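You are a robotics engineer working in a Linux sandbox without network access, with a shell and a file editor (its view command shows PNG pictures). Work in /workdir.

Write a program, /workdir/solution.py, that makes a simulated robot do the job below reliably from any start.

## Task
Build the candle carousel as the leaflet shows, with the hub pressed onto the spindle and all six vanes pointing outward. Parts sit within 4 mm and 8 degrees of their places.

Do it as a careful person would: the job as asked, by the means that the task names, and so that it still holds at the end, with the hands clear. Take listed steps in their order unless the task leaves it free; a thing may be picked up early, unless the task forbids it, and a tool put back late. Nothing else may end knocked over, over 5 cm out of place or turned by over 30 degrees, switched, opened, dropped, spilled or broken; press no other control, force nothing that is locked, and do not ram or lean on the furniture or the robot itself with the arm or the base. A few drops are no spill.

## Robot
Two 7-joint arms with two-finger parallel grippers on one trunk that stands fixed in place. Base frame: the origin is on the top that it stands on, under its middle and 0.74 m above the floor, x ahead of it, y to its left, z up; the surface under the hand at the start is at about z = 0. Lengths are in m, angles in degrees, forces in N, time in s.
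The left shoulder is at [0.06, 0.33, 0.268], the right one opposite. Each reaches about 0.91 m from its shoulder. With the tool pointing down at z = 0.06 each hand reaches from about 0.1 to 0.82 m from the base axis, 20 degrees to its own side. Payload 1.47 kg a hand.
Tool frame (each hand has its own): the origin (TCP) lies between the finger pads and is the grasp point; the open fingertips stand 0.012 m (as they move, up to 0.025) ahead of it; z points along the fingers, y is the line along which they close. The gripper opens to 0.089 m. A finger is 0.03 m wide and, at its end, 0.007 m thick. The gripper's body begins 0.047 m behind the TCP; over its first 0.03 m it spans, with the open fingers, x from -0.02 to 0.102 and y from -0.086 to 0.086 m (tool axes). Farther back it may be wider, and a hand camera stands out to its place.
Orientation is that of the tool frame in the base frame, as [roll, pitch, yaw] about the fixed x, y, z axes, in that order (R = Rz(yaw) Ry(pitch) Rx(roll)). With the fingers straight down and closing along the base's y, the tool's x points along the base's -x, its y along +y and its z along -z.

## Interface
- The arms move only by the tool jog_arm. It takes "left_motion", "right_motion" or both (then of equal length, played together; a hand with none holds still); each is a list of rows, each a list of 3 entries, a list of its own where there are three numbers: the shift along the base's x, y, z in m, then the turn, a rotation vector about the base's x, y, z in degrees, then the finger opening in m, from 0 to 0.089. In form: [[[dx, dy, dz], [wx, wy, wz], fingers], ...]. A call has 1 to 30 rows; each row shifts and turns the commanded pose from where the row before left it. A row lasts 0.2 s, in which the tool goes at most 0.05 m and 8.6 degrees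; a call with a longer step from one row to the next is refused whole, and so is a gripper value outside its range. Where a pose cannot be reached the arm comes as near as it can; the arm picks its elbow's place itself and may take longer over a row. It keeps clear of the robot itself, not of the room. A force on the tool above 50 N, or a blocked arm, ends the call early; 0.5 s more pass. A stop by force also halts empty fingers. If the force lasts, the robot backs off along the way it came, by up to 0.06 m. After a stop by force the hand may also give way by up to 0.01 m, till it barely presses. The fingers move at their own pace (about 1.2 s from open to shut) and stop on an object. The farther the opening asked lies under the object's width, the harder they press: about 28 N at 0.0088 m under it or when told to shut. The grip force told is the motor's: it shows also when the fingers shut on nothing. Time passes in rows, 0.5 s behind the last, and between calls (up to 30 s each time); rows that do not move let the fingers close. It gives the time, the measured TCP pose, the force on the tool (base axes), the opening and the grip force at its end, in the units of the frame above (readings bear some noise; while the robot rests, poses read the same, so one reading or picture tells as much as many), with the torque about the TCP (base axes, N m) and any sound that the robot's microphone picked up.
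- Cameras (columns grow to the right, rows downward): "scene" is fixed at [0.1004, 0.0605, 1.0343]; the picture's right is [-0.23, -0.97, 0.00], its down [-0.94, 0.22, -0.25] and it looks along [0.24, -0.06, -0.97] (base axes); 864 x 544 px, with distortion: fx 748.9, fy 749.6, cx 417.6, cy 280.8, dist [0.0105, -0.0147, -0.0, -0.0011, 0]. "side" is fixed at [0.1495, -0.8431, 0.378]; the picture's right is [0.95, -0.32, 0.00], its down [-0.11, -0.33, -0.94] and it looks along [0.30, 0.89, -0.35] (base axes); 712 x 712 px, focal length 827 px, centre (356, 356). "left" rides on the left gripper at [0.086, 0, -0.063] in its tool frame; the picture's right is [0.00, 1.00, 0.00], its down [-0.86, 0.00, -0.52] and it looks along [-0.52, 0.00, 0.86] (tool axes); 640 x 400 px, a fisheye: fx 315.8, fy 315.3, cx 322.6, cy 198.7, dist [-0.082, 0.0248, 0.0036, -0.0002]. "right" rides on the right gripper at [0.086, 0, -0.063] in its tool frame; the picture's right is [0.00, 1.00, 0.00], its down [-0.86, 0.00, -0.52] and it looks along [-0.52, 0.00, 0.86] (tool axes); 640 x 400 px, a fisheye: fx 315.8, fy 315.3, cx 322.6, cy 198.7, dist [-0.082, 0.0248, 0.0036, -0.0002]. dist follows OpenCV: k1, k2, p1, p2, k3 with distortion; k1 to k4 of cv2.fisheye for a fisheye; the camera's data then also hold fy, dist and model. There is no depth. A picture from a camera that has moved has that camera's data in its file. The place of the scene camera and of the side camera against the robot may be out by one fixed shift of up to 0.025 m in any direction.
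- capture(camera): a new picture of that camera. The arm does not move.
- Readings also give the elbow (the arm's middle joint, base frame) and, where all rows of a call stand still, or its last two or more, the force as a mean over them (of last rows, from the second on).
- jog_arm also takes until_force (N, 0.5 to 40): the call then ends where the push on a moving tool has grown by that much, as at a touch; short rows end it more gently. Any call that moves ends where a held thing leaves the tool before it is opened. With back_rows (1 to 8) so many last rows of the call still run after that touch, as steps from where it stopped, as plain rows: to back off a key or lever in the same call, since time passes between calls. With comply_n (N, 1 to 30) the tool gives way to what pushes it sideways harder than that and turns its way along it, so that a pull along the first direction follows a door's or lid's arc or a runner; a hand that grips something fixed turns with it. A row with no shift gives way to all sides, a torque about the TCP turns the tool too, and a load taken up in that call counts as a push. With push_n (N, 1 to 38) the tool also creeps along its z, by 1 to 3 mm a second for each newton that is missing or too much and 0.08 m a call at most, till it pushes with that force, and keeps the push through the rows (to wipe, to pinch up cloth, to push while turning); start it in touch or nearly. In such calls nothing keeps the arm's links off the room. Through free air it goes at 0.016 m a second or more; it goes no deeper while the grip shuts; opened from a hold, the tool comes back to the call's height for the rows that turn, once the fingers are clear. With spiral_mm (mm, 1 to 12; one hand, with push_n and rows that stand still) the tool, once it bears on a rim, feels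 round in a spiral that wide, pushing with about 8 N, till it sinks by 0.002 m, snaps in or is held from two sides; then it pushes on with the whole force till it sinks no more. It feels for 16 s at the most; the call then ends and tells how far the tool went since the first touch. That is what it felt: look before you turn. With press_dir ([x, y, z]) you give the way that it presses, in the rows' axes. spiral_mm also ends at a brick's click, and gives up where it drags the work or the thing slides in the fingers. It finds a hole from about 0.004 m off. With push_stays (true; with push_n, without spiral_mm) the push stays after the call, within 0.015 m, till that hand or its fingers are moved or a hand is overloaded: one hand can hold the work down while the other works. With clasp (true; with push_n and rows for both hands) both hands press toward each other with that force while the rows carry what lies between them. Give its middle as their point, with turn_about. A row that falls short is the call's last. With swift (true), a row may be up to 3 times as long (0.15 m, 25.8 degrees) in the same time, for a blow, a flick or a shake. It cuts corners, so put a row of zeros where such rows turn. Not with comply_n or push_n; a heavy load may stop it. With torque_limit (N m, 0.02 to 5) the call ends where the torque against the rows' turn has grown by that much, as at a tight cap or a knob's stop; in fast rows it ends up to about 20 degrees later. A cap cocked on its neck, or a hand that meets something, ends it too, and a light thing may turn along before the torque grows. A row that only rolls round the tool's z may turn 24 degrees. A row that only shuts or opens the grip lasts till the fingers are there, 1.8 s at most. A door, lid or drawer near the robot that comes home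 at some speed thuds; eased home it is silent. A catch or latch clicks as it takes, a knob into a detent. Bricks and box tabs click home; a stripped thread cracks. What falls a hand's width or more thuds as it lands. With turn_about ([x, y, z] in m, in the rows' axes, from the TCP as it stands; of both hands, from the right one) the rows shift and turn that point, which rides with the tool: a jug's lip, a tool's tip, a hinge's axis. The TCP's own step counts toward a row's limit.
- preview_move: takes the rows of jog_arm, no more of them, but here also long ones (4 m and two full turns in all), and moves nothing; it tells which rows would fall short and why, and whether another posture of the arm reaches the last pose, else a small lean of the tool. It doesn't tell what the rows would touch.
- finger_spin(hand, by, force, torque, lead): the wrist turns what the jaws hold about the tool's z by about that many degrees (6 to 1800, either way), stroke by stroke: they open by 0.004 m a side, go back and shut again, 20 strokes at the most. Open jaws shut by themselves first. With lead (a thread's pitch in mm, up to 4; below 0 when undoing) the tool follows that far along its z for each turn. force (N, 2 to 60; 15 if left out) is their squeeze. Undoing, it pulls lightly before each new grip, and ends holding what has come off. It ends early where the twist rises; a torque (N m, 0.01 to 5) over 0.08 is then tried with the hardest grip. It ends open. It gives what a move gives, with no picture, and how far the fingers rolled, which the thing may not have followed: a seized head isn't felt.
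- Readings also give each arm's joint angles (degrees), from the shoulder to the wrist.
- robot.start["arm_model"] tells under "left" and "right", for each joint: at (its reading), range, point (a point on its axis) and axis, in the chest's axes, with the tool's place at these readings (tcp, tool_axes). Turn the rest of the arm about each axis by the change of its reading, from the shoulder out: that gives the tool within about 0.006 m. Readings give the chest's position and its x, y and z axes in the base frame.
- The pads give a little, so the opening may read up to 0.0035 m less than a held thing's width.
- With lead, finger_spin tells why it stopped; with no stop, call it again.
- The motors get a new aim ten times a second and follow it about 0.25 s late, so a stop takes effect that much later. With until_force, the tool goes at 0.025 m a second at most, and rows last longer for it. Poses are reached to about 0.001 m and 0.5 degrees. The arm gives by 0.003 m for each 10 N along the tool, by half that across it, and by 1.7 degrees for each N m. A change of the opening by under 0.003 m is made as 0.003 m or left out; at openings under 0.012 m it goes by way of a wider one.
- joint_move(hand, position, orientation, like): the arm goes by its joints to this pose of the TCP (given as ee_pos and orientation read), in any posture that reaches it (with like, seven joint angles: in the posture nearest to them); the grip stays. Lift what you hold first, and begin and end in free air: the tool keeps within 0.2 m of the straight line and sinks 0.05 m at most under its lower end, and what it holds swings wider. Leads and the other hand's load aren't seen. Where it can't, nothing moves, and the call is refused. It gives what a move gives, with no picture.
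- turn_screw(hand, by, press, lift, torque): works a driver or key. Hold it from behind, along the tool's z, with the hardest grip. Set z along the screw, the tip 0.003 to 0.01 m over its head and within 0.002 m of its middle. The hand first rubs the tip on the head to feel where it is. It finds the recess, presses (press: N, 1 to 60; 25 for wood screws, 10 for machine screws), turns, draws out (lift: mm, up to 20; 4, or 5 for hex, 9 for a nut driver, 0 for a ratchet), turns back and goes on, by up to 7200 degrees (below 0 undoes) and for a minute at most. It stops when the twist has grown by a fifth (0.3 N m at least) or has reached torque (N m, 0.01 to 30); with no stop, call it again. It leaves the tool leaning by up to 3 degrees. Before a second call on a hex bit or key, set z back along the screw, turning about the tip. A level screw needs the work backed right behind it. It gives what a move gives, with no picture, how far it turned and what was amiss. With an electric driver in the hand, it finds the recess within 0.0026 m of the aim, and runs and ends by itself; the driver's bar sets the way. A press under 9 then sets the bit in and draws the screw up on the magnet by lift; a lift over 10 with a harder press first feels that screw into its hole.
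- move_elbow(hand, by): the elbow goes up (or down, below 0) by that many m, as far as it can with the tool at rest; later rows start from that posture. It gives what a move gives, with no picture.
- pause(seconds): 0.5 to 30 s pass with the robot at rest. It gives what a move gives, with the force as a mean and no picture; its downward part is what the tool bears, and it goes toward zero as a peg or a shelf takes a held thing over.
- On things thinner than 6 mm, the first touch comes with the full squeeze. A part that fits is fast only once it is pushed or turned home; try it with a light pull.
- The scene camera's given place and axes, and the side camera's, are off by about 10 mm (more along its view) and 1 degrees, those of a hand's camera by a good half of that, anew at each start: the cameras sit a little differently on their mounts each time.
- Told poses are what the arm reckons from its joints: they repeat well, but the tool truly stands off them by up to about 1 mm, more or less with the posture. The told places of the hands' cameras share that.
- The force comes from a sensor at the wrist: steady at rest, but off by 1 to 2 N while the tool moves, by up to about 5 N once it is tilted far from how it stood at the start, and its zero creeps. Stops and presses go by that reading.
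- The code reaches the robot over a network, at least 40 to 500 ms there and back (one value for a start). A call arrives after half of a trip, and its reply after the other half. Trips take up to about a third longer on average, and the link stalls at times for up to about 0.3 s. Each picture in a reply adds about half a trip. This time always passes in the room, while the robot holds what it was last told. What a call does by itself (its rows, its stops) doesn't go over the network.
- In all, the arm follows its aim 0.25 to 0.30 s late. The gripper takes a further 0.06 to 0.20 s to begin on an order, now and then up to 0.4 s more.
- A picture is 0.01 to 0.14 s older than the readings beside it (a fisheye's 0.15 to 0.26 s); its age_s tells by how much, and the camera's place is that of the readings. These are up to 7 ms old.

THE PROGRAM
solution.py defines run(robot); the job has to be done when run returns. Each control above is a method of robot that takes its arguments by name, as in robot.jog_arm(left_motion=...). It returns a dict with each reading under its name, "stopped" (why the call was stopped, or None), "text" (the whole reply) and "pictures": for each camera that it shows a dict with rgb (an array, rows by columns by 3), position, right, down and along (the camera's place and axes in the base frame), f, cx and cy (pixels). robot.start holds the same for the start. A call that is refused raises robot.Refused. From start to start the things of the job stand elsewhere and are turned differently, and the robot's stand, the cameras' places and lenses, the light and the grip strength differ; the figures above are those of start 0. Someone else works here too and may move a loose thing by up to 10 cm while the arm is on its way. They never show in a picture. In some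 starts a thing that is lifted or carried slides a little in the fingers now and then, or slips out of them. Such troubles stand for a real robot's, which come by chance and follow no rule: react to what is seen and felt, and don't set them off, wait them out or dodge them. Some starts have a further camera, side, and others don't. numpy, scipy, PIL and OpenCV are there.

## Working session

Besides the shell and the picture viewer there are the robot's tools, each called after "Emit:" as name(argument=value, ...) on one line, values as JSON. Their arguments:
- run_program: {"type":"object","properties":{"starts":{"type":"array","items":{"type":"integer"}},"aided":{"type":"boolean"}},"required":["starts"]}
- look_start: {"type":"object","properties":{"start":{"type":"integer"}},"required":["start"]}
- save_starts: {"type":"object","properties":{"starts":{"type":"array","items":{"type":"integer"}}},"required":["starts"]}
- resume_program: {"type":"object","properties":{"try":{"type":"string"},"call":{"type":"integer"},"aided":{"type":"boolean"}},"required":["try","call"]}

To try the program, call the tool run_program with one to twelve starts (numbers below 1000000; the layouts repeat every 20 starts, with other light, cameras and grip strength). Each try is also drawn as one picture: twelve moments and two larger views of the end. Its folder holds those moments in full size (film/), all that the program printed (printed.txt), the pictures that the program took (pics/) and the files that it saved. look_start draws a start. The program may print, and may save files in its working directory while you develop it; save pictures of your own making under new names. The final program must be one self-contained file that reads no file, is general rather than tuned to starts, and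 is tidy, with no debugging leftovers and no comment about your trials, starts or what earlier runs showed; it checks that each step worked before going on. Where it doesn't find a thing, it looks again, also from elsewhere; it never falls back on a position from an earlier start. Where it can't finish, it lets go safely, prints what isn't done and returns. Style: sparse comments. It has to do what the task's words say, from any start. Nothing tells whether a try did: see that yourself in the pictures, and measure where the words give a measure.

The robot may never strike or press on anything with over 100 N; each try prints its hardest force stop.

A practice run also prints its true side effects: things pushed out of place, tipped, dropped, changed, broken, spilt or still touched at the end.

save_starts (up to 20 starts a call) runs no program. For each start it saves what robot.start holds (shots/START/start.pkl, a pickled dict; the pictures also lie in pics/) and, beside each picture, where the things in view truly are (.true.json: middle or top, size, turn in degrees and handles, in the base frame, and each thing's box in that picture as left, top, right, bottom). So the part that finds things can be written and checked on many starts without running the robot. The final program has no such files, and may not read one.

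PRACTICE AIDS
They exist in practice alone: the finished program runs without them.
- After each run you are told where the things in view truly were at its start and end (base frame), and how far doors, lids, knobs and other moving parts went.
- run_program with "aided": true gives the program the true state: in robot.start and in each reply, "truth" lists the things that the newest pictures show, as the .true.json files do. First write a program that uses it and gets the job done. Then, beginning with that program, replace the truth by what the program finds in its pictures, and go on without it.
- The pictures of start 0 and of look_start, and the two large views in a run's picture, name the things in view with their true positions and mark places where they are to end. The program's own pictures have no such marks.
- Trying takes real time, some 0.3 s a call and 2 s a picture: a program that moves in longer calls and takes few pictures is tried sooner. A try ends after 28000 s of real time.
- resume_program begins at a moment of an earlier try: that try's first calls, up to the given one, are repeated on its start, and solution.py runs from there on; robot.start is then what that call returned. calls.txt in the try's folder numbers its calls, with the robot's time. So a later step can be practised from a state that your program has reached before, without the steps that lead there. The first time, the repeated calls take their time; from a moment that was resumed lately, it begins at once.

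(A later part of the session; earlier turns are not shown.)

```bash
cd /workdir && cat src/f_job.py
```

```text
# ---------------------------------------------------------------- the job

RACKS = 32 * MM
COUNTS = {Base: 1, Spindle: 1, Vane: 6, Hub: 1, Bridge: 1, Taper: 4, Pillar: 2}


class Missing(Trouble):
    def __init__(self, thing):
        super().__init__(f'the {thing.kind.name} is not where it was')
        self.thing = thing


class Seat:
    def __init__(self, kind, support, at, yaw=0):
        self.kind, self.support, self.place, self.thing = kind, support, frame(np.array(at) * MM) @ spin(yaw), None


def centred(grip, hold):
    """The pose that a part takes in the tool's frame once the fingers have squared it up."""
    x = offset(frame(), grip @ hold)
    return nudge(x * [1, 0, 1, 0, 1, 0]) @ inverse(hold)


class Job:
    def __init__(self, robot):
        self.robot = robot
        self.arms = [Arm(robot, 'left'), Arm(robot, 'right')]
        self.things, self.seats = [], []

    def all(self, kind):
        return [thing for thing in self.things if thing.kind is kind]

    def obstacles(self, *without):
        return np.vstack([ROBOT] + [thing.room() for thing in self.things if thing not in without])

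    def solids(self, *without):
        return [solid for thing in self.things if thing not in without for solid in placed(thing.kind.solids, thing.pose)]

    # ------------------------------------------------------------ moving

    def park(self, arm):
        if apart(arm.pose, arm.home) > 0.02:
            self.travel(arm, arm.home)

    def use(self, arm):
        for other in self.arms:
            if other is not arm:
                self.park(other)

    def route(self, arm, goal):
        """The lowest free way to a place over the goal."""
        obstacles, boxes = self.obstacles(arm.load), hand_boxes(max(arm.gap, arm.opening))

        def room(T):
            least = min(clearance(T, boxes, obstacles), lowest(T, boxes) - RACKS)
            if arm.load:
                held = arm.load.room(T @ arm.grip)
                least = min(least, gap_between(held, obstacles), (held[:, 2] - held[:, 3]).min() - RACKS)
            return least

        for margin in (14 * MM, 6 * MM):
            for height in np.arange(min(arm.pose[2, 3], goal[2, 3]), 0.47, 0.015):
                A, B = (raised(T, max(0, height - T[2, 3])) for T in (arm.aimed, goal))
                middle = [0.36, (A[1, 3] + B[1, 3]) / 2, max(A[2, 3], B[2, 3])]
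                for keys in ([A, B], [A, frame(A[:3, 3], B[:3, :3]), B], [A, frame(B[:3, 3], A[:3, :3]), B],
                             [A, frame(middle, A[:3, :3]), frame(middle, B[:3, :3]), B]):
                    if min(room(A), room(B)) > margin and all(room(T) > margin and arm.strain(T) < 1.3 for P, Q in zip(keys, keys[1:])
                                                              for T in arm.between(P, Q, 0.012)):
                        return keys
        raise Trouble('no free way')

    def travel(self, arm, goal, down=True):
        keys = [arm.aimed] + self.route(arm, goal) + [goal] * down
        poses = []
        for A, B in zip(keys, keys[1:]):
            if np.abs(offset(A, B)).max() > 0.1:
                poses += arm.between(A, B) + [B]
        if poses:
            arm.play(poses)

    # ------------------------------------------------------------ looking

    def overview(self, arm):
        shots = []
        for x, y, yaw, slope in ((0.3, 0.0, 260, 15), (0.28, 0.2, 190, 22), (0.33, 0.3, 100, 25), (0.35, 0.25, 35, 22)):
            arm.go(viewpoint(np.array([x, y * arm.sign, 0]), 0.42, yaw * arm.sign, slope), 0.045)
            shots.append(arm.look())
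        return shots

    def calibrate(self, arm):
        shots = self.overview(arm)
        rough = max((fix_by_fingers(shot) for shot in shots[:2]), key=lambda fit: fit.count)
        dbg('fingers', rough)  #dev
        arm.fix = nudge(rough.x)
        for shot in shots:
            shot.correct(arm.fix)
        score, base = search(shots, Base, Base.rests[0], Base.turns, *TABLE, count=1, cell=3 * MM)[0]
        close = []
        for yaw, slope, opening in ((20, 30, 89), (130, 12, 45), (240, 30, 24)):
            arm.opening = opening
            arm.go(viewpoint(base[:3, 3] + Z * 0.02, 0.22, yaw * arm.sign, slope), 0.045)
            close.append(arm.look())
        base = match(Base, base, close[:1], Base.spread, reaches=(10, 6, 4, 2)).pose
        fit = fix_by_base(close + shots[:1], base, rough.x)
        dbg('calibration', fit, score)  #dev
        arm.fix = nudge(fit.x)
        for shot in shots:
            shot.correct(arm.fix)
        arm.opening = 89
        arm.go(raised(arm.pose, arm.home[2, 3] - arm.pose[2, 3]), 0.045)
        return shots

    def fit(self, thing, shots, spread=None):
        others = self.solids(thing, *(arm.load for arm in self.arms))
        others += [solid for arm in self.arms if arm.load for solid in placed(arm.load.kind.solids, arm.pose @ arm.grip)]
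        if thing.kind is Taper and not thing.support and lean(thing.pose) < 30:
            others += placed([post((-5, 30), (16, 30))], thing.pose)
        return match(thing.kind, thing.settled(), shots, spread or thing.kind.spread, others)

    def survey(self, shots):
        for kind, count in COUNTS.items():
            found = []
            for score, pose in search(shots, kind, kind.rests[0], kind.turns, *TABLE, count + 4, kind.cell * MM):
                thing = Thing(kind, pose)
                fit = self.fit(thing, sorted(shots, key=lambda shot: apart(shot.pose, pose))[:4])
                thing.put(fit.pose)
                found.append((fit.score + score, fit.score, thing))
            for total, score, thing in sorted(found, key=lambda entry: -entry[0]):
                if score > 0.45 and len(self.all(kind)) < count and gap_between(thing.room(), self.obstacles()) > -6 * MM:
                    self.things.append(thing)
                    dbg(f'{kind.name} {total:.2f} {score:.2f}', thing.pose)  #dev

    def views(self, arm, target, distance, slope, count):
        """Pictures of a place from several sides."""
        poses = [viewpoint(target, distance, yaw, slope) for yaw in range(0, 360, 15)]
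        costs = np.array([self.cost(arm, T, arm.opening, self.obstacles()) for T in poses])
        chosen = []
        for _ in range(count):
            best = int(np.argmin(costs))
            chosen.append(poses[best])
            costs += 2 * np.cos(np.radians(15 * (np.arange(24) - best))) ** 2
        shots = []
        for T in sorted(chosen, key=lambda T: abs(arm.twist(T) - arm.twist(arm.pose))):
            self.travel(arm, T)
            shots.append(arm.look())
        return shots

    def recheck(self, thing, shots, spread=None):
        fit = self.fit(thing, shots, spread)
        dbg(thing.kind.name, fit, true_error(thing.kind, fit.pose))  #dev
        if fit.score < 0.4:
            raise Missing(thing)
        thing.put(fit.pose)

    def regrip(self, arm, shot):
        firm, loose = match_held(arm.load.kind, arm.taken, shot)
        dbg('held ' + arm.load.kind.name, firm, true_error(arm.load.kind, shot.tool @ firm.pose))  #dev
        dbg('slid ' + arm.load.kind.name, loose, true_error(arm.load.kind, shot.tool @ loose.pose))  #dev
        if loose.count > 1.15 * firm.count + 2:
            arm.grip = arm.taken = loose.pose
        else:
            arm.grip = firm.pose

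    def seek(self, thing):
        """Finds a part again around the place where it last was."""
        kind, near = thing.kind, thing.pose[:3, 3] * [1, 1, 0]
        arm = min(self.arms, key=lambda arm: np.linalg.norm(arm.shoulder - near) + 0.3 * (apart(arm.pose, arm.home) < 0.02))
        self.use(arm)
        arm.opening = 89
        shots = self.views(arm, np.clip(near, (0.24, -0.3, 0), (0.42, 0.3, 0)), 0.36, 20, 2)
        found = []
        for rest in kind.rests:
            for score, pose in search(shots, kind, rest, kind.turns, near[:2] - 0.15, near[:2] + 0.15, COUNTS[kind] + 3, kind.cell * MM):
                thing.local = thing.rest = pose
                fit = self.fit(thing, shots)
                if fit.score > 0.5 and gap_between(thing.room(fit.pose), self.obstacles(thing)) > -6 * MM:
                    found.append((fit.score + score, fit.pose, rest))
        _, thing.local, thing.rest = max(found, key=lambda entry: entry[0])
        dbg('found', thing.pose, true_error(kind, thing.pose))  #dev

    # ------------------------------------------------------------ handling

    def cost(self, arm, tool, gap, obstacles):
        boxes = hand_boxes(gap)
        room = min(clearance(raised(tool, h), boxes, obstacles) for h in (0, 0.02, 0.04, 0.06))
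        strain = max(arm.strain(tool), arm.strain(raised(tool, 0.1)))
        return strain ** 2 + 5 * max(0, strain - 0.8) + max(0, 1 - room / 0.025) ** 2 + 300 * max(0, 0.004 - room)

    def options(self, thing, seat):
        """Ways to bring a part to a seat: cost, arm, hold in the part's frame, the part's turn on the seat."""
        kind, obstacles, place = thing.kind, self.obstacles(thing), seat.support.pose @ seat.place
        for arm in self.arms:
            for rank, hold in enumerate(kind.holds):
                picks = [(self.cost(arm, tool, kind.opening, obstacles) + 0.4 * overlap((tool @ MOUNT)[:3, 3], thing.room(), obstacles), arm.twist(tool), a)
                         for a in range(0, 360, kind.symmetry) for tool in [thing.pose @ spin(a) @ hold]]
                places = [(self.cost(arm, tool, kind.opening, obstacles), arm.twist(tool), b)
                          for b in range(0, 360, kind.notch) for tool in [place @ spin(b) @ hold]]
                cost, a, b = min((first + second + abs(before - after) / 1500, a, b) for first, before, a in picks for second, after, b in places)
                yield cost + 0.03 * rank + 0.15 * (apart(arm.pose, arm.home) < 0.02), thing, arm, spin(a) @ hold, spin(b - a)

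    def take(self, arm, thing, hold):
        kind = thing.kind
        arm.opening = kind.opening
        self.travel(arm, raised(thing.pose @ hold, 0.055))
        self.recheck(thing, [arm.look()])
        arm.go(raised(thing.pose @ hold, 0.04))
        if arm.feel(thing.pose @ hold, 8, 5 * MM):
            raise Trouble('the fingers met something')
        self.recheck(thing, [arm.look()])
        if apart(arm.pose, thing.pose @ hold) > 1.5 * MM:
            arm.go(thing.pose @ hold)
        arm.open(kind.squeeze)
        if not -4 < arm.gap - kind.width < 1.5:
            raise Trouble('the fingers missed it')
        arm.load = thing
        arm.grip = arm.taken = centred(inverse(arm.pose) @ thing.pose, hold)
        arm.go(raised(arm.aimed, 0.03), 0.01)

    def insert(self, arm, goal, depth):
        for height in (6, 2):
            arm.go(raised(goal, (depth + height) * MM))
        arm.feel(raised(goal, -arm.load.kind.slack * MM), 4 if arm.load.kind is Taper else 10)
        dbg('inserted', offset(goal, arm.pose), arm.force, true_error(arm.load.kind, arm.pose @ arm.grip))  #dev
        if arm.pose[2, 3] - goal[2, 3] > 2 * MM:
            raise Trouble('it did not go in')

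    def release(self, arm):
        thing, arm.load = arm.load, None
        thing.put(arm.pose @ arm.grip)
        arm.open(thing.kind.opening)
        arm.go(raised(arm.aimed, 0.055), 0.015)

    def mount(self, seat):
        """Takes a part and puts it on its seat."""
        kind, support = seat.kind, seat.support
        free = [thing for thing in self.all(kind) if not thing.support]
        cost, thing, arm, hold, turned = min((option for thing in free for option in self.options(thing, seat)), key=lambda option: option[0])
        dbg(f'plan {kind.name} {arm.side} cost {cost:.2f}', thing.pose @ hold, support.pose @ seat.place @ turned @ hold)  #dev
        self.use(arm)
        if kind in (Bridge, Hub):
            self.inspect(arm)
        self.take(arm, thing, hold)

        def goal():
            return support.pose @ seat.place @ turned @ inverse(arm.grip)

        hover = (kind.depth + 18) * MM
        self.travel(arm, raised(goal(), hover), down=False)
        for _ in range(3):
            shot = arm.look()
            self.regrip(arm, shot)
            self.recheck(support, [shot], (0.15, 0.15, 0.1, 0.02, 0.02, 0.1) if kind in (Bridge, Hub) else (3, 3, 1, 0.7, 0.7, 8) if kind is Vane else None)
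            over = raised(goal(), arm.pose[2, 3] - goal()[2, 3])
            if apart(arm.pose, over) < 5 * MM and apart(over, goal()) < hover + 0.04:
                break
            arm.play(arm.between(arm.aimed, over) + [over] + arm.between(over, raised(goal(), hover), 0.02))
        if kind is Bridge:
            self.thread(arm, goal())
        elif kind is Hub:
            self.probe(arm, frame(self.sway()) @ goal())
        else:
            self.insert(arm, goal(), kind.depth)
        self.release(arm)
        pose = thing.pose
        thing.support, thing.rest, seat.thing = support, seat.place, thing
        thing.put(pose)
        if kind is Hub:
            thing.rest = thing.local
        self.recheck(thing, [arm.look()], (1, 1, 2, 1, 1, 3))
        dbg('result', offset(support.pose @ seat.place @ turned, thing.pose))  #dev
        if kind not in (Hub, Spindle):
            thing.local = seat.place @ turned
        checkpoint(self)  #dev

    def inspect(self, arm):
        base = self.all(Base)[0]
        arm.opening = 70
        shots = self.views(arm, apply(base.pose, Z * 0.19), 0.18, 42, 2)
        self.recheck(base, shots)
        for seat in self.seats:
            if seat.kind in (Pillar, Spindle):
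                seat.thing.local = seat.place
                self.recheck(seat.thing, shots, (0.3, 0.3, 0.4, 2, 2, 0))

    def sway(self):
        """How far the spindle's top stands off the base's axis."""
        return (apply(self.all(Spindle)[0].pose, Z * 0.22) - apply(self.all(Base)[0].pose, Z * 0.226)) * [1, 1, 0]

    def thread(self, arm, goal):
        over = frame(self.sway()) @ goal
        for height in (6, 2):
            arm.go(raised(over, (60 + height) * MM))
        if arm.feel(raised(over, 45 * MM), 4):
            raise Trouble('the spindle missed the hole')
        self.insert(arm, goal, 18)

    def probe(self, arm, goal):
        for height in (6, 2):
            arm.go(raised(goal, (14 + height) * MM))
        for force in (4, 6, 6, 6, 6, 6):
            arm.feel(raised(goal, -14 * MM), force)
            dbg('probe', offset(goal, arm.pose), arm.force, arm.pose @ arm.grip, true_error(Hub, arm.pose @ arm.grip))
        self.regrip(arm, arm.look())

    def prepare(self):
        left, right = self.arms
        for arm in self.arms:
            arm.go(raised(arm.pose, 0.36 - arm.pose[2, 3]))
        left.go(left.home)
        shots = self.calibrate(right)
        right.go(right.home)
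        self.survey(shots + self.calibrate(left))

    def build(self):
        base, hub = self.all(Base)[0], self.all(Hub)[0]
        self.seats = ([Seat(Pillar, base, (x, 0, 7)) for x in (-62, 62)] + [Seat(Spindle, base, (0, 0, 6)), Seat(Bridge, base, (0, 0, 166))]
                      + [Seat(Taper, base, (*cup, 22)) for cup in Base.cups] + [Seat(Hub, base, (0, 0, 212))]
                      + [Seat(Vane, hub, level(a) * 19 + Z * 24, a) for a in (0, 180, 60, 240, 120, 300)])
        reseat(self)  #dev
        for seat in self.seats:
            for _ in range(3):
                if not seat.thing:
                    try:
                        self.mount(seat)
                    except Missing as trouble:
                        print(trouble)
                        if any(arm.load for arm in self.arms) or trouble.thing.support:
                            raise
                        self.seek(trouble.thing)


def run(robot):
    job = Job(robot)
    if RESUME:  #dev
        restore(job, RESUME)  #dev
    else:  #dev
        job.prepare()
        checkpoint(job)  #dev
    job.build()
    for arm in job.arms:
        job.park(arm)
```

```bash
cd /workdir && cat dev/shim.py build.py tr.sh ov.py moves.py dev/replay.py; ls runs; tail -5 runs/008_start0/calls.txt
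```

```text
# ================= development only =================
import os, pickle, time, traceback
np.set_printoptions(precision=2, suppress=True, linewidth=220)
_S = dict(n=0, pic=0, fit=0, t=0.0, log=[], truth={})


def _p(T):
    return f'{T[:3, 3] / MM} yaw {heading(T[:3, 0]):.1f} lean {swing(Z, T[:3, 2] * np.sign(T[2, 2]))[:2]}'


class Logged:
    def __init__(self, robot):
        self.robot, self.start, self.Refused = robot, robot.start, robot.Refused
        _S['log'].append(('start', {}, self.strip(robot.start)))

    def strip(self, r):
        for t in r.get('truth') or []:
            _S['truth'].setdefault(t['name'], {})
        if r.get('truth'):
            _S['last_truth'] = r['truth']
        r = dict(r)
        r['pictures'] = {k: dict(v, rgb=cv2.imencode('.png', v['rgb'], [cv2.IMWRITE_PNG_COMPRESSION, 1])[1]) for k, v in (r.get('pictures') or {}).items()}
        return r

    def __getattr__(self, name):
        def call(**kw):
            r = getattr(self.robot, name)(**kw)
            _S['n'] += 1
            _S['log'].append((name, kw, self.strip(r)))
            side = 'left' if 'left_motion' in kw or kw.get('hand') == 'left' else 'right'
            if name == 'capture':
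                _S['pic'] += 1
                print(f"  #{_S['n']} capture {kw['camera']}")
            elif name == 'pause':
                pass
            elif name == 'preview_move':
                print(f"  #{_S['n']} preview {r['text'][:150]}")
            else:
                rows = kw.get(side + '_motion', [])
                opts = {k: v for k, v in kw.items() if 'motion' not in k}
                extra = [l for l in r['text'].split('\n') if not l.startswith(('left_', 'right_', 'time', 'chest')) and 'joints allow' not in l]
                print(f"  #{_S['n']} t{r['time']:.0f} {name[:3]} {side[0]} {len(rows)}r {opts or ''} p{np.array(r[side + '_ee_pos']) / MM} o{np.array(r[side + '_orientation'])}"
                      f" F{np.array(r[side + '_wrist_force'])} gap {r[side + '_finger_gap'] / MM:.1f}/{r[side + '_grasp_force']:.0f} q{np.round(r[side + '_joint angles']).astype(int)} e{r[side + '_elbow'][2]:.2f} {' '.join(extra)[:400]}")
            return r
        return call


def overlay(fit, tag):
    ims = []
    for (shot, place, shape, solids), (pts, found, normal, trust) in zip(fit.views, fit.marks):
        if not len(pts):
            continue
        at = shot.project(apply(place(fit.x), pts))
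        lo = np.clip(at.min(0) - 25, 0, None).astype(int); hi = np.minimum(at.max(0) + 25, [640, 400]).astype(int)
        k = min(6.0, 640 / max(hi[0] - lo[0], 1), 560 / max(hi[1] - lo[1], 1))
        im = cv2.resize(np.clip(shot.rgb[lo[1]:hi[1], lo[0]:hi[0]] * 1.25, 0, 255).astype(np.uint8), None, fx=k, fy=k, interpolation=cv2.INTER_CUBIC)
        miss = np.sum((at - found) * normal, axis=1)
        for a, m, t in zip(at, miss, trust):
            c = (0, 255, 0) if abs(m) < 1 and t > 0.3 else (255, 0, 0) if t > 0.3 else (60, 120, 255)
            cv2.circle(im, tuple(np.round(((a - lo + 0.5) * k - 0.5) * 16).astype(int)), 22, c, -1, cv2.LINE_AA, 4)
        ims.append(im)
    if ims:
        h = max(i.shape[0] for i in ims)
        im = np.hstack([np.pad(i, ((0, h - i.shape[0]), (0, 4), (0, 0))) for i in ims[-4:]])
        os.makedirs('fits', exist_ok=True)
        cv2.imwrite(f"fits/{_S['n']:03d}_{tag}.jpg", im[..., ::-1], [cv2.IMWRITE_JPEG_QUALITY, 88])


def dbg(tag, fit=None, *more):
    if isinstance(fit, Fit):
        print(f'    {tag}: score {fit.score:.2f} n {fit.count} x {fit.x}', _p(fit.pose) if hasattr(fit, 'pose') and not tag.startswith(('held', 'slid')) else '', *more)
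        overlay(fit, tag.replace(' ', '_'))
    else:
        print('    ' + tag, *[_p(m) if isinstance(m, np.ndarray) and m.shape == (4, 4) else m for m in ((fit,) + more if fit is not None else more)])


NAMES = dict(base='carousel base', pillar='pillar', taper='beeswax taper', spindle='tree spindle', bridge='top bridge', hub='vane hub', vane='vane')
MIDDLE = dict(base=(0, 0, 20), pillar=(0, 0, 88.5), taper=(0, 0, 40), spindle=(0, 0, 110), bridge=(0, 0, 6), hub=(0, 0, 20.5), vane=(45.5, 0, -0.5))


def true_error(kind, pose):
    if not _S.get('last_truth'):
        return ''
    c = apply(pose, np.array(MIDDLE[kind.name]) * MM)
    t = min((t for t in _S['last_truth'] if t['name'] == NAMES[kind.name]), key=lambda t: np.linalg.norm(c - t['centre']))
    return f"TRUE{np.round((c - t['centre']) / MM, 1)} yaw {t['yaw']} tilt {t['tilt']}"


def checkpoint(job):
    job.robot.pause(seconds=0.5)
    arms = [{k: v for k, v in a.__dict__.items() if k not in ('robot', 'load')} for a in job.arms]
    things = [(t.kind.__name__, dict(t.__dict__, kind=None, support=job.things.index(t.support) if t.support else None)) for t in job.things]
    pickle.dump((things, arms), open(f"state_{_S['n']}.pkl", 'wb'))
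    print(f"CHECKPOINT {_S['n']}")


def restore(job, path):
    things, arms = pickle.load(open(path, 'rb'))
    for name, d in things:
        job.things.append(Thing(globals()[name], frame()))
    for t, (name, d) in zip(job.things, things):
        if 'local' in d:
            t.local, t.rest, t.support = d['local'], d['rest'], None if d['support'] is None else job.things[d['support']]
        else:
            t.support = job.things[0] if d['seated'] else None
            t.put(d['pose']); t.rest = frame(t.local[:3, 3]) if t.support else t.kind.rests[0]
    for a, d in zip(job.arms, arms):
        a.__dict__.update({k: v for k, v in d.items() if k != 'home'})
    _S['n'] = int(path.split('_')[-1][:-4])


def reseat(job):
    for t in job.things:
        if t.support:
            seat = min((s for s in job.seats if s.kind is t.kind), key=lambda s: apart(s.place, t.local))
            seat.thing = t
            if t.kind is not Hub:
                t.rest = seat.place


_run = run
import builtins
_out = []


def print(*a):
    text = ' '.join(str(x) for x in a)
    _out.append(text)
    if REPLAY or not text.startswith(('  ', 'CHECK')):
        builtins.print(text)


def run(robot):
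    t0 = time.time(); c0 = time.process_time()
    try:
        _run(Logged(robot))
    except Exception:
        print(traceback.format_exc())
    finally:
        if not REPLAY:
            pickle.dump(_S['log'], open('log.pkl', 'wb'))
            open('trace.txt', 'w').write('\n'.join(_out) + '\n')
        print(f"calls {_S['n']} pics {_S['pic']} wall {time.time() - t0:.0f} cpu {time.process_time() - c0:.0f}")
"""python3 build.py [final] [NAME=value ...]: joins src/ into solution.py; lines ending in #dev are for development only."""
import glob, re, sys
def source(final=False, **flags):
    text = ''.join(open(f).read() for f in sorted(glob.glob('/workdir/src/*.py')))
    if final:
        return ''.join(l for l in text.splitlines(True) if not l.rstrip().endswith('#dev'))
    flags = dict(dict(RESUME=None, STOP=None, REPLAY=False), **flags)
    return text + open('/workdir/dev/shim.py').read() + ''.join(f'{k} = {v!r}\n' for k, v in flags.items())
if __name__ == '__main__':
    flags = dict(a.split('=') for a in sys.argv[1:] if '=' in a)
    text = source('final' in sys.argv, **flags)
    compile(text, 'solution.py', 'exec')
    open('/workdir/solution.py', 'w').write(text)
    print(len(text.splitlines()), 'lines')
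#!/bin/bash
# tr.sh run [pattern]: compact trace
grep -v capture /workdir/runs/$1/trace.txt | sed -E 's/ q\[[^]]*\]//; s/ +/ /g; s/until_force/uf/; s/stopped in row ([0-9]+) \([a-z]+ hand\): the force on the tool changed.*/FELT row \1/; s/\[ /[/g' | grep -E "${2:-.}" | cut -c1-${W:-200}
import sys,glob,cv2,numpy as np
from PIL import Image
run=sys.argv[1]; H=int(sys.argv[2]); fs=[f for p in sys.argv[3:] for f in sorted(glob.glob(f'/workdir/runs/{run}/fits/{p}*.jpg' if run!='.' else f'/workdir/dev/fits/{p}*.jpg'))]
rows=[[]]; w=0
for f in fs:
    im=cv2.imread(f); k=H/im.shape[0]; k=min(k,1500/im.shape[1]); im=cv2.resize(im,None,fx=k,fy=k,interpolation=cv2.INTER_AREA); im=np.pad(im,((0,max(0,H-im.shape[0])),(0,3),(0,0)))[:H]
    cv2.putText(im,f.split('/')[-1][:-4],(3,14),0,0.5,(255,255,255),1)
    if w+im.shape[1]>1510 and rows[-1]: rows.append([]); w=0
    rows[-1].append(im); w+=im.shape[1]
rows=[np.hstack(r) for r in rows]; W=max(r.shape[1] for r in rows)
cv2.imwrite('/workdir/v/s.png',np.vstack([np.pad(r,((0,3),(0,W-r.shape[1]),(0,0))) for r in rows]))
"""When did things that are not in a hand change place, by the truth in an aided log."""
import sys,pickle,numpy as np
L=pickle.load(open(f'/workdir/runs/{sys.argv[1]}/log.pkl','rb')); last={}
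for n,(name,kw,r) in enumerate(L):
    for t in r.get('truth') or []:
        if t['name'] in sys.argv[2:]:
            key=t['name']; v=(tuple(t['centre']),t['yaw'],t['tilt'])
            if last.get(key,(None,))[0]!=v: print(n,name,key,v,'last seen',last.get(key,(0,0))[1])
            last[key]=(v,n)
"""Offline helpers: env() gives the program's globals, Replay feeds recorded replies."""
import sys, pickle, os, cv2, numpy as np
sys.path.insert(0,'/workdir')
from build import source
def env(quiet=False, **flags):
    g={'__name__':'sol'}; exec(compile(source(REPLAY=True, **flags),'solution_dev.py','exec'),g)
    if quiet: g['print']=lambda *a: None; g['dbg']=lambda *a: None
    return g
def unpack(r):
    r=dict(r); r['pictures']={k:dict(v,rgb=cv2.imdecode(v['rgb'],1)) for k,v in r['pictures'].items()}; return r
class End(BaseException): pass
class Replay:
    class Refused(Exception): pass
    def __init__(s, run, first=0):
        s.log=pickle.load(open(f'/workdir/runs/{run}/log.pkl','rb')); s.n=first; s.start=unpack(s.log[first][2])
    def __getattr__(s,name):
        def call(**kw):
            s.n+=1
            if s.n>=len(s.log) or s.log[s.n][0]!=name: raise End(f'call {s.n}: {name} vs {s.log[s.n][0] if s.n<len(s.log) else None}')
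            return unpack(s.log[s.n][2])
        return call
002_start0
003_start0
004_start0
005_start0
006_start1
006_start13
006_start17
006_start18
006_start3
006_start6
007_start0
008_start0
216 492.4 s capture
217 494.1 s pause
218 501.3 s jog_arm
219 505.2 s jog_arm
220 505.7 s capture
```

Emit:
resume_program(try="runs/008_start0", call=217, aided=true)

```text
start 0: the program ran to its end; ended at 654 s after 73 calls; force stops 0; side effects: spin vane is still touched; picture: runs/009_start0/film.png
truly, at the start (base frame, m): carousel base middle [0.386, -0.025, 0.02], turned -96.0 degrees; pillar middle [0.44, 0.385, 0.094], turned -90.0 degrees; pillar middle [0.44, 0.335, 0.094], turned -90.0 degrees; beeswax taper middle [0.44, 0.28, 0.044], turned -90.0 degrees; beeswax taper middle [0.44, 0.238, 0.044], turned -90.0 degrees; beeswax taper middle [0.44, 0.196, 0.044], turned -90.0 degrees; beeswax taper middle [0.44, 0.154, 0.044], turned -90.0 degrees; tree spindle middle [0.295, 0.35, 0.114], turned -90.0 degrees; top bridge middle [0.236, 0.236, 0.006], turned -31.0 degrees; vane middle [0.273, -0.206, 0.026], turned -90.0 degrees; vane middle [0.335, -0.206, 0.026], turned -90.0 degrees; vane middle [0.397, -0.206, 0.026], turned -90.0 degrees; vane middle [0.273, -0.348, 0.026], turned -90.0 degrees; vane middle [0.335, -0.348, 0.026], turned -90.0 degrees; vane middle [0.397, -0.348, 0.026], turned -90.0 degrees; vane hub middle [0.177, 0.053, 0.021], turned -120.0 degrees
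truly, at the end (base frame, m): carousel base middle [0.386, -0.025, 0.02], turned -96.0 degrees; pillar middle [0.393, 0.038, 0.096], turned -141.0 degrees; pillar middle [0.38, -0.086, 0.096], turned -141.0 degrees; beeswax taper middle [0.335, 0.039, 0.062], turned 21.0 degrees; beeswax taper middle [0.45, 0.027, 0.062], turned -21.0 degrees; beeswax taper middle [0.437, -0.089, 0.062], turned -33.0 degrees; beeswax taper middle [0.322, -0.076, 0.062], turned 177.0 degrees; tree spindle middle [0.387, -0.024, 0.116], turned -141.0 degrees; top bridge middle [0.387, -0.024, 0.172], turned 84.0 degrees; vane middle [0.447, 0.003, 0.228], turned 23.0 degrees; vane middle [0.335, -0.206, 0.026], turned -90.0 degrees; vane middle [0.397, -0.206, 0.026], turned -90.0 degrees; vane middle [0.273, -0.348, 0.026], turned -90.0 degrees; vane middle [0.335, -0.348, 0.026], turned -90.0 degrees; vane middle [0.322, -0.052, 0.24], turned -156.0 degrees; vane hub middle [0.387, -0.023, 0.224], turned -97.0 degrees
the hub is not where it was
Traceback (most recent call last):
  File "solution.py", line 1265, in run
    _run(Logged(robot))
    ~~~~^^^^^^^^^^^^^^^
  File "solution.py", line 1125, in run
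    job.build()
    ~~~~~~~~~^^
  File "solution.py", line 1110, in build
    self.mount(seat)
    ~~~~~~~~~~^^^^^^
  File "solution.py", line 1048, in mount
    self.insert(arm, goal(), kind.depth)
    ~~~~~~~~~~~^^^^^^^^^^^^^^^^^^^^^^^^^
  File "solution.py", line 1011, in insert
    raise Trouble('it did not go in')
<run_path>.Trouble: it did not go in

calls 290 pics 20 wall 187 cpu 3
```

```bash
cd /workdir && W=260 ./tr.sh 009_start0
```

```text
 plan hub left cost 3.75 [176.16 52.28 24.17] yaw -120.5 lean [-0. 0.06] [385.17 -25.21 236.47] yaw -96.0 lean [-0.01 -0.16]
 #218 t498 jog l 13r p[385.5 -6.9 294.9] o[179.6 20. 90.4] F[0. 0.4 0. ] gap 70.3/0 e0.56 
 #220 t505 jog l 30r p[370.2 -28.9 294.3] o[-171.4 15.6 -140.6] F[-0.3 -1.1 0.1] gap 70.3/0 e0.57 
 #221 t507 jog l 4r p[369.2 -30.2 294.7] o[179.9 20.1 -164.8] F[-0.5 -1. 0.2] gap 70.3/0 e0.56 
 base: score 0.68 n 157 x [-1.38 0.72 -0.61 -0.04 0.02 0.09] [384.44 -24.54 -0.61] yaw 84.1 lean [-0.04 0.02] TRUE[-1.5 0.5 -0.6] yaw -96.0 tilt 0
 pillar: score 0.76 n 56 x [-0.24 -0.36 0.26 0.05 0.35 0. ] [377.8 -86.57 6.69] yaw 84.1 lean [0.01 0.37] TRUE[-0.6 -0.6 -0.8] yaw -141.0 tilt 0
 pillar: score 0.78 n 49 x [-0.11 0.18 0.41 0.28 -0.12 0. ] [390.74 37.32 6.75] yaw 84.1 lean [0.24 -0.11] TRUE[-2.4 -0.1 -0.7] yaw -141.0 tilt 0
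 spindle: score 0.73 n 100 x [0.35 -0.34 0.86 -0.21 0.21 0. ] [384.8 -24.88 6.25] yaw 84.1 lean [-0.25 0.23] TRUE[-0.8 0.6 0.2] yaw -141.0 tilt 0
 #223 t511 jog l 9r p[175.9 52.8 79.1] o[-180. 0. -120.6] F[-0.4 -0.3 0.1] gap 80.4/0 e0.56 
 hub: score 0.05 n 6 x [0.2 -3.27 -0. -0. -0.01 4.11] [176.33 49.01 -0. ] yaw 3.7 lean [-0. -0.01] TRUE[-37.7 34. -0.5] yaw -119.0 tilt 0
the hub is not where it was
 #225 t514 jog l 7r p[240.3 13. 272.1] o[179.8 -2. -89.9] F[-0.5 -0.2 -0.2] gap 88.8/0 e0.56 
 #227 t518 jog l 13r p[201.8 53.2 271.7] o[179.9 -1.9 179.9] F[-0.4 0. 0. ] gap 88.8/0 e0.53 
 found [212.63 15.06 -1.41] yaw 0.9 lean [0.01 -0.01] TRUE[-1.4 0.1 -1.9] yaw -119.0 tilt 0
 plan hub left cost 3.75 [212.63 15.05 22.59] yaw -179.1 lean [0.01 -0.01] [384.52 -24.38 235.39] yaw -155.9 lean [-0.04 0.02]
 #229 t521 jog l 6r p[367.7 -28.8 292.8] o[180. 20. -164.7] F[-0.3 -1.2 0.4] gap 69.9/0 e0.56 
 #231 t529 jog l 30r p[382.9 -7.6 292.6] o[171.3 15.5 66. ] F[0. 0.3 -0.1] gap 69.9/0 e0.56 
 #232 t530 jog l 4r p[384.4 -5.3 292.9] o[-180. 20.1 90.3] F[-0.1 0.4 0.2] gap 69.9/0 e0.56 
 base: score 0.67 n 157 x [0.41 0.05 -1.08 -0.01 0.01 -0.04] [384.85 -24.49 -1.08] yaw 84.0 lean [-0.01 0.01] TRUE[-1.1 0.5 -1.1] yaw -96.0 tilt 0
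 pillar: score 0.69 n 54 x [-0.26 -0.36 0.44 -0.01 0.51 0. ] [378.15 -86.52 6.37] yaw 84.0 lean [-0.02 0.51] TRUE[-0.1 -0.5 -1.1] yaw -141.0 tilt 0
 pillar: score 0.69 n 44 x [-0.01 0.18 0.68 0.16 0.19 0. ] [391.29 37.35 6.59] yaw 84.0 lean [0.15 0.2 ] TRUE[-1.4 0.1 -0.9] yaw -141.0 tilt 0
 spindle: score 0.71 n 100 x [0.42 -0.37 1.11 -0.3 0.2 0. ] [385.28 -24.87 6.03] yaw 84.0 lean [-0.31 0.21] TRUE[-0.3 0.7 0. ] yaw -141.0 tilt 0
 #234 t538 jog l 30r p[384.6 -5.4 293. ] o[-178. -1.4 -147.4] F[-0.2 -0.3 -0.1] gap 80.0/0 e0.56 
 #235 t542 jog l 13r p[212.8 15.6 76.9] o[179.8 -0.1 -178.7] F[-0.5 -0.1 0.4] gap 80.0/0 e0.57 
 hub: score 0.97 n 113 x [1.84 0.22 -0.01 0. 0.04 0.4 ] [214.47 15.27 -0.01] yaw 1.3 lean [0. 0.04] TRUE[0.5 0.3 -0.5] yaw -119.0 tilt 0
 #237 t544 jog l 2r p[214.9 16.3 63.4] o[179.8 -0.1 -178.7] F[-0.3 -0.3 0. ] gap 80.0/0 e0.56 
 #238 t546 jog l 9r {'uf': 8} p[214.1 16.2 22.6] o[-179.8 -0.2 -178.6] F[-0.5 0. -0.1] gap 80.0/0 e0.56 
 hub: score 0.86 n 90 x [0.87 -0.15 -0.16 0.06 -0.05 -0.04] [215.34 15.12 -0.16] yaw 1.2 lean [0.06 -0.05] TRUE[1.3 0.1 -0.7] yaw -119.0 tilt 0
 #240 t548 jog l 2r p[215.3 15.8 22.8] o[-179.8 -0.2 -178.7] F[-0.3 -0.2 -0.1] gap 80.0/0 e0.56 
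 #241 t551 jog l 1r p[215.2 15.7 22.8] o[-179.8 -0.2 -178.7] F[-0.3 -0.4 0.3] gap 55.6/27 e0.56 
 #242 t553 jog l 4r p[215.2 15.8 53.3] o[179.9 0. -178.6] F[-0.3 -0.1 -0.6] gap 55.6/27 e0.56 
 #243 t557 jog l 15r p[384.8 -23.7 265.4] o[-180. -0.2 -155.7] F[-0.4 -0.1 -0.5] gap 55.6/28 e0.56 
 held hub: score 0.72 n 71 x [-0.18 -0.15 0.07 -0.24 0.01 -0.07] TRUE[0.5 -0.4 -0.1] yaw -96.0 tilt 0
 slid hub: score 0.72 n 71 x [-0.24 -0.14 0.11 -0.24 -0.02 -0.06] TRUE[0.6 -0.4 -0.2] yaw -96.0 tilt 0
 base: score 0.63 n 81 x [-0.45 -0.17 -0.03 0. -0. 0.06] [384.41 -24.66 -0.03] yaw 84.1 lean [0. -0.] TRUE[-1.6 0.3 -0. ] yaw -96.0 tilt 0
 #245 t559 jog l 2r p[385.4 -22.5 254.8] o[-180. -0.2 -155.7] F[-0.3 -0.3 -0.5] gap 55.6/27 e0.56 
 #246 t560 jog l 2r p[386.4 -23.9 250.7] o[-180. -0.2 -155.7] F[-0.3 -0.2 -0.4] gap 55.6/27 e0.56 
 #247 t565 jog l 20r {'uf': 4} p[386.2 -24.4 226.2] o[-179.8 -0.2 -155.8] F[-0.3 -0.3 0.6] gap 55.6/27 e0.56 FELT row 20
 probe [0.37 -1.22 -8.82 -0.01 -0.03 -0.01] [-0.3 -0.3 0.6] [385.97 -25.09 203.16] yaw 24.1 lean [-0.01 -0.04] TRUE[-0. -0.1 -0.3] yaw -96.0 tilt 0
 #248 t567 jog l 4r {'uf': 6} p[386.2 -23.8 226. ] o[-179.8 -0.2 -155.8] F[-0.4 -0.2 0.7] gap 55.6/27 e0.56 FELT row 4
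 probe [0.37 -0.62 -9.02 -0.01 -0.03 -0.01] [-0.4 -0.2 0.7] [385.97 -24.49 202.96] yaw 24.1 lean [-0.01 -0.04] TRUE[-0. -0.5 -0.5] yaw -96.0 tilt 0
 #249 t569 jog l 4r {'uf': 6} p[386.2 -23.4 226. ] o[-179.6 -0.3 -155.8] F[-0.6 -0.3 0.9] gap 55.6/27 e0.56 FELT row 4
 probe [0.37 -0.22 -9.02 -0.23 -0.02 -0.01] [-0.6 -0.3 0.9] [385.96 -24.19 202.96] yaw 24.1 lean [-0.23 -0.03] TRUE[-0. -0.1 -0.5] yaw -96.0 tilt 0
 #250 t571 jog l 4r {'uf': 6} p[386.3 -23.8 226. ] o[-179.7 -0.3 -155.8] F[-0.2 -0.2 1. ] gap 55.6/27 e0.56 FELT row 4
 probe [0.47 -0.62 -9.02 -0.14 0.02 -0.01] [-0.2 -0.2 1. ] [386.04 -24.55 202.96] yaw 24.1 lean [-0.14 0.02] TRUE[0.1 -0.5 -0.5] yaw -96.0 tilt 0
 #251 t573 jog l 4r {'uf': 6} p[386.2 -23.8 226. ] o[-179.7 -0.3 -155.8] F[-0.3 -0.1 0.8] gap 55.6/27 e0.56 FELT row 4
 probe [0.37 -0.62 -9.02 -0.14 0.02 -0.01] [-0.3 -0.1 0.8] [385.94 -24.55 202.96] yaw 24.1 lean [-0.14 0.02] TRUE[-0. -0.5 -0.5] yaw -96.0 tilt 0
 #252 t575 jog l 4r {'uf': 6} p[386. -23.9 226. ] o[-179.8 -0.1 -155.8] F[-0.2 -0.2 0.6] gap 55.6/27 e0.56 FELT row 4
 probe [0.17 -0.72 -9.02 0.03 -0.12 -0.01] [-0.2 -0.2 0.6] [385.8 -24.58 202.96] yaw 24.1 lean [0.03 -0.13] TRUE[-0.2 -0.6 -0.5] yaw -96.0 tilt 0
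 held hub: score 0.64 n 63 x [-0.19 -0.11 0.1 -0.14 0.13 0.06] TRUE[0.4 -0.7 -0.3] yaw -96.0 tilt 0
 slid hub: score 0.64 n 63 x [-0.21 -0.11 0.12 -0.14 0.19 0.06] TRUE[0.4 -0.6 -0.3] yaw -96.0 tilt 0
 #254 t578 jog l 1r p[385.9 -23.8 226.1] o[179.9 -0.1 -155.8] F[-0.4 -0.2 0. ] gap 80.0/0 e0.56 
 #255 t580 jog l 5r p[386.1 -23.3 281.3] o[179.9 -0.1 -155.8] F[-0.1 0. -0.1] gap 80.0/0 e0.56 
 hub: score 0.80 n 93 x [0.06 0.64 0.09 -0.32 0.21 0.08] [386.44 -24.06 203.27] yaw 24.1 lean [-0.46 0.14] TRUE[-0.5 0.1 -0.2] yaw -96.0 tilt 0
 result [2.05 0.6 -8.7 -0.46 0.14 0.04]
CHECKPOINT 257
 plan vane left cost 4.26 [272.24 -184.26 52.71] yaw 90.0 lean [2.73 -0.76] [423.97 -6.91 251.55] yaw -155.9 lean [-0.46 0.14]
 #258 t589 jog l 30r p[360.1 -103.5 280.7] o[-179.1 -2.1 50.7] F[-0.4 -0.5 -0.3] gap 27.9/0 e0.54 
 #259 t592 jog l 13r p[272.4 -183. 106.5] o[179.1 -2.9 90. ] F[-0.2 -0.2 0. ] gap 27.9/0 e0.49 
 vane: score 0.97 n 66 x [0.47 0.41 -0.1 0.2 -1.7 -0.23] [273.05 -160.7 28.4 ] yaw -90.2 lean [2.7 -1.71] TRUE[-0.1 -0.1 -0.2] yaw -90.0 tilt 3
 #261 t594 jog l 2r p[271.8 -182.7 91.3] o[178.2 -2.8 90. ] F[-0.3 -0.5 0.2] gap 27.9/0 e0.49 
 #262 t597 jog l 9r {'uf': 8} p[272.4 -183.2 51.7] o[178.2 -2.7 90. ] F[-1. 0.3 2.4] gap 27.9/0 e0.47 
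 vane: score 0.90 n 61 x [-0.36 -0.38 -0.47 0.22 -0.26 0.37] [272.68 -161.08 28.03] yaw -89.9 lean [2.72 -0.26] TRUE[-0.2 -0.5 -0.6] yaw -90.0 tilt 3
 #264 t600 jog l 1r p[272. -182.6 53.4] o[178.6 -2.7 90. ] F[-3.1 3.6 7.5] gap 10.1/28 e0.47 
 #265 t601 jog l 4r p[273. -183. 80.8] o[178.3 -2.7 90. ] F[-0.1 -0.2 -0.1] gap 10.1/28 e0.48 
 #266 t608 jog l 30r p[385.1 -52. 305.4] o[-179.9 0.4 -92.2] F[0.2 -0.6 -0.4] gap 10.1/28 e0.56 
 #267 t611 jog l 9r p[424.1 -6.1 305.6] o[180. -0.1 -155.7] F[-0.6 -0.4 -0.2] gap 10.1/28 e0.56 
 held vane: score 0.55 n 11 x [-0.42 0.06 -0.26 -0.05 0.47 -0.17] TRUE[-0.2 -0.5 -0.2] yaw 24.0 tilt 1
 slid vane: score 0.62 n 13 x [0.38 -0.03 -1.46 0.02 1.22 -0.02] TRUE[-1.2 -1.1 0.7] yaw 24.0 tilt 1
 hub: score 0.90 n 108 x [-0.03 -0.15 0.71 -0.17 0.14 0.04] [386.41 -24.21 203.89] yaw 24.2 lean [-0.31 0.07] TRUE[-0.6 -0.1 0.4] yaw -96.0 tilt 0
 #269 t613 jog l 2r p[422.9 -7.2 279.8] o[-179.6 0.3 -155.7] F[-0.4 -0.1 0. ] gap 10.1/28 e0.56 
 #270 t615 jog l 2r p[423. -7.3 275.7] o[-179.7 0.3 -155.7] F[-0.2 -0.3 0. ] gap 10.1/29 e0.56 
 #271 t619 jog l 18r {'uf': 10} p[423.6 -8.1 253.5] o[-179.4 0.2 -155.6] F[0. 0.2 6.3] gap 10.1/28 e0.56 
 inserted [1.29 -0.93 -0.32 -0.36 -0.03 0.28] [0. 0.2 6.3] TRUE[-0.5 -0.7 -0.2] yaw 24.0 tilt 1
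 #272 t621 jog l 1r p[423.7 -8. 253.5] o[-179.4 0.2 -155.6] F[-0.2 -0.3 0.1] gap 27.9/0 e0.56 
 #273 t623 jog l 5r p[423. -7.5 303.2] o[-179.7 0.5 -156.1] F[-0.5 -0.4 -0.2] gap 27.9/0 e0.56 
 vane: score 0.93 n 63 x [-1.26 0.64 -0.81 0.38 2.57 -0.44] [403.86 -16.84 227.01] yaw 24.0 lean [0.07 2.64] TRUE[-0.6 -0.3 -0.4] yaw 24.0 tilt 3
 result [0.09 -0.54 -0.81 0.38 2.57 -0.16]
CHECKPOINT 275
 plan vane right cost 1.57 [395.82 -325.2 53.07] yaw 89.8 lean [2.25 -0.88] [349.06 -40.73 252.52] yaw 24.2 lean [-0.31 0.07]
 #276 t629 jog l 15r p[388.8 482.1 360. ] o[-179.9 -0.4 -49.7] F[-0.4 -0.5 0. ] gap 27.9/0 e0.53 
 #277 t632 jog r 9r p[395.9 -324.1 107.9] o[179.1 -2.5 89.9] F[-0.2 -0.4 0.6] gap 27.5/0 e0.40 
 vane: score 0.93 n 63 x [0.21 -0.53 -0.19 0. -1.3 0.01] [396.49 -302.78 28.31] yaw -90.2 lean [2.5 -1.31] TRUE[-0.6 -0.2 -0.2] yaw -90.0 tilt 3
 #279 t634 jog r 2r p[396.2 -325.1 91.5] o[178.6 -2.4 90.2] F[-0.2 -0.5 0.7] gap 27.5/0 e0.40 
 #280 t637 jog r 8r {'uf': 8} p[396.7 -324.7 52.1] o[178.7 -2.5 89.8] F[0.1 -0.1 0.9] gap 27.5/0 e0.39 
 vane: score 0.92 n 59 x [0.08 0.06 -0.36 -0.11 -1. 0.15] [396.57 -302.73 28.14] yaw -90.0 lean [2.39 -1. ] TRUE[-0.5 -0.2 -0.3] yaw -90.0 tilt 3
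 #282 t639 jog r 1r p[396.7 -324.5 52.4] o[178.7 -2.5 89.8] F[0. 1.1 1.5] gap 10.1/29 e0.39 
 #283 t641 jog r 4r p[396.9 -325.1 81.3] o[178.7 -2.5 89.8] F[-0.1 -0.4 0.5] gap 10.1/27 e0.39 
 #284 t645 jog r 17r p[350.2 -39.8 305.6] o[179.8 -0.1 24.4] F[-0.1 -0.6 0.6] gap 10.1/28 e0.56 
 held vane: score 0.80 n 16 x [-0.89 0.11 -0.08 -0.1 0.91 -0.18] TRUE[-0.9 -1.1 -0.8] yaw -156.0 tilt 2
 slid vane: score 0.88 n 21 x [7.69 0.06 -0.45 -0.04 -1.1 -0.01] TRUE[6. 2.2 0.4] yaw -156.0 tilt 2
 hub: score 0.92 n 97 x [-0.35 -0.85 -0.63 -0.08 0.23 -0.25] [386.06 -25.06 202.55] yaw 23.9 lean [-0.22 0.16] TRUE[-0.9 -1. -0.9] yaw -96.0 tilt 0
 #286 t648 jog r 3r p[343.2 -43.8 289.8] o[179.9 -0.8 24. ] F[0.2 -0.3 0.5] gap 10.1/29 e0.56 
 held vane: score 0.68 n 15 x [0.01 0.01 -0.01 -0.02 0.05 -0.02] TRUE[6. 3.1 0.4] yaw -156.0 tilt 3
 slid vane: score 0.82 n 18 x [0.72 0.01 -1.17 -0.01 0.66 -0.07] TRUE[6.9 3.5 1.4] yaw -156.0 tilt 3
 hub: score 0.99 n 104 x [0.06 0.3 -0.64 -0.02 0.18 -0.04] [386.11 -24.76 202.53] yaw 23.9 lean [-0.16 0.11] TRUE[-0.8 -0.7 -1. ] yaw -96.0 tilt 0
 #288 t650 jog r 2r p[343.8 -43.9 277.7] o[-179.7 -1.1 24. ] F[-0.2 -0.2 0.7] gap 10.1/28 e0.56 
 #289 t651 jog r 2r p[343.9 -43.5 273.3] o[179.9 -0.8 24. ] F[-0.2 -0.3 0.6] gap 10.1/28 e0.56 
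 #290 t654 jog r 18r {'uf': 10} p[344. -42.2 266.5] o[-180. -1.1 24. ] F[-0.2 -0.4 1.7] gap 10.1/28 e0.56 FELT row 11
 inserted [0.65 1.56 14.85 0.05 -0.16 0.02] [-0.2 -0.4 1.7] TRUE[5.9 2.8 1. ] yaw -156.0 tilt 3
Traceback (most recent call last):
 File "solution.py", line 1265, in run
 _run(Logged(robot))
 ~~~~^^^^^^^^^^^^^^^
 File "solution.py", line 1125, in run
 job.build()
 ~~~~~~~~~^^
 File "solution.py", line 1110, in build
 self.mount(seat)
 ~~~~~~~~~~^^^^^^
 File "solution.py", line 1048, in mount
 self.insert(arm, goal(), kind.depth)
 ~~~~~~~~~~~^^^^^^^^^^^^^^^^^^^^^^^^^
 File "solution.py", line 1011, in insert
 raise Trouble('it did not go in')
<run_path>.Trouble: it did not go in
```

View /workdir/runs/009_start0/film.png

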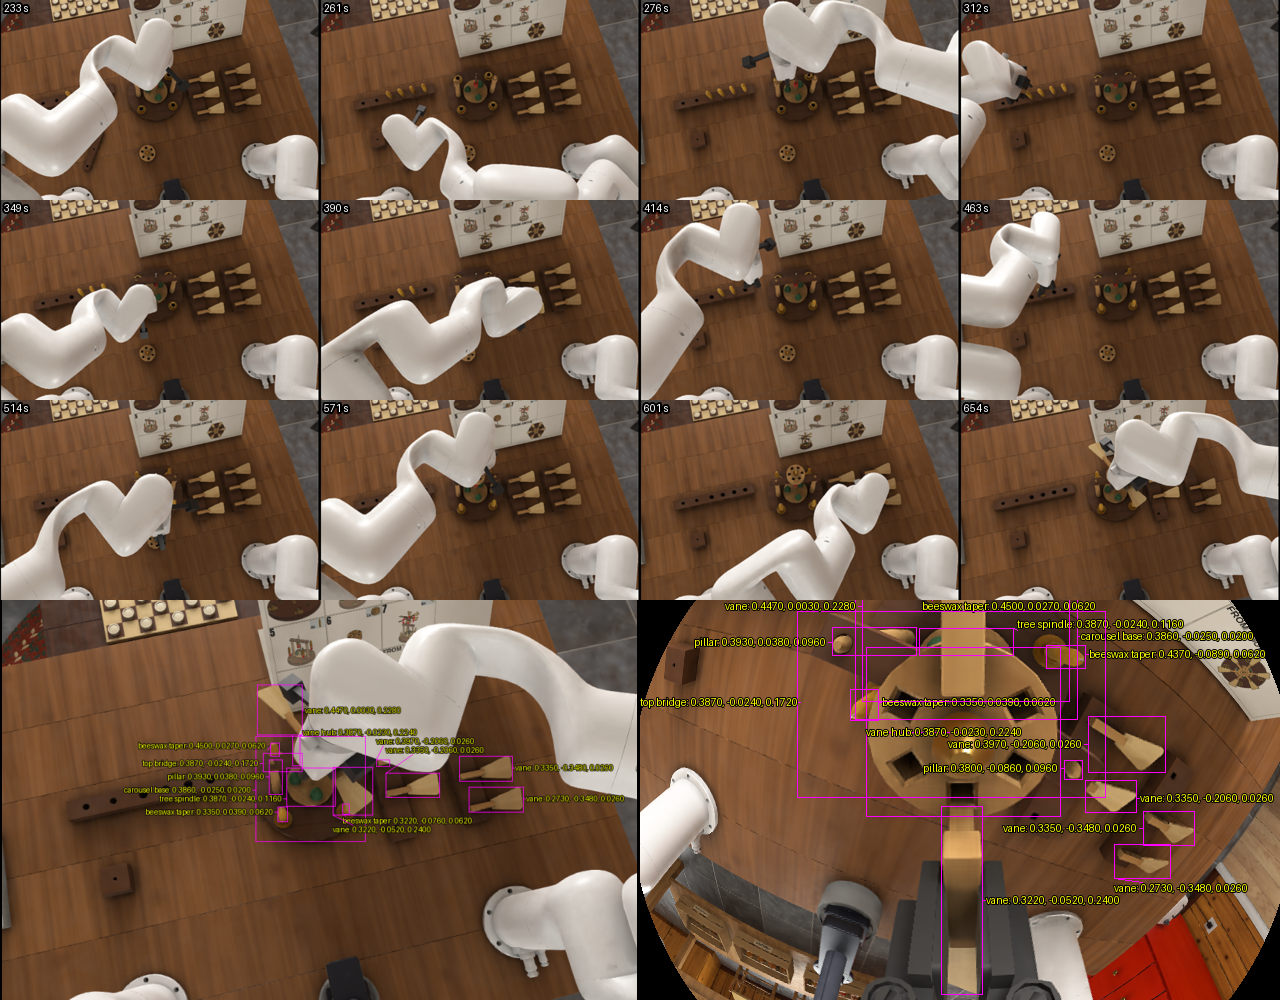

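```bash
cd /workdir && ls runs/009_start0/fits runs/009_start0/pics | head -80; python3 ov.py 009_start0 480 268_held 285_held 285_slid 287_held
```

```text
runs/009_start0/fits:
222_base.jpg
222_pillar.jpg
222_spindle.jpg
224_hub.jpg
233_base.jpg
233_pillar.jpg
233_spindle.jpg
236_hub.jpg
239_hub.jpg
244_base.jpg
244_held_hub.jpg
244_slid_hub.jpg
253_held_hub.jpg
253_slid_hub.jpg
256_hub.jpg
260_vane.jpg
263_vane.jpg
268_held_vane.jpg
268_hub.jpg
268_slid_vane.jpg
274_vane.jpg
278_vane.jpg
281_vane.jpg
285_held_vane.jpg
285_hub.jpg
285_slid_vane.jpg
287_held_vane.jpg
287_hub.jpg
287_slid_vane.jpg

runs/009_start0/pics:
261_left.json
261_left.png
264_left.json
264_left.png
266_left.json
266_left.png
269_left.json
269_left.png
271_left.json
271_left.png
273_left.json
273_left.png
276_left.json
276_left.png
280_left.json
280_left.png
283_left.json
283_left.png
288_left.json
288_left.png
298_left.json
298_left.png
301_left.json
301_left.png
305_left.json
305_left.png
308_left.json
308_left.png
314_left.json
314_left.png
320_left.json
320_left.png
324_right.json
324_right.png
328_right.json
328_right.png
332_right.json
332_right.png
334_right.json
334_right.png
```

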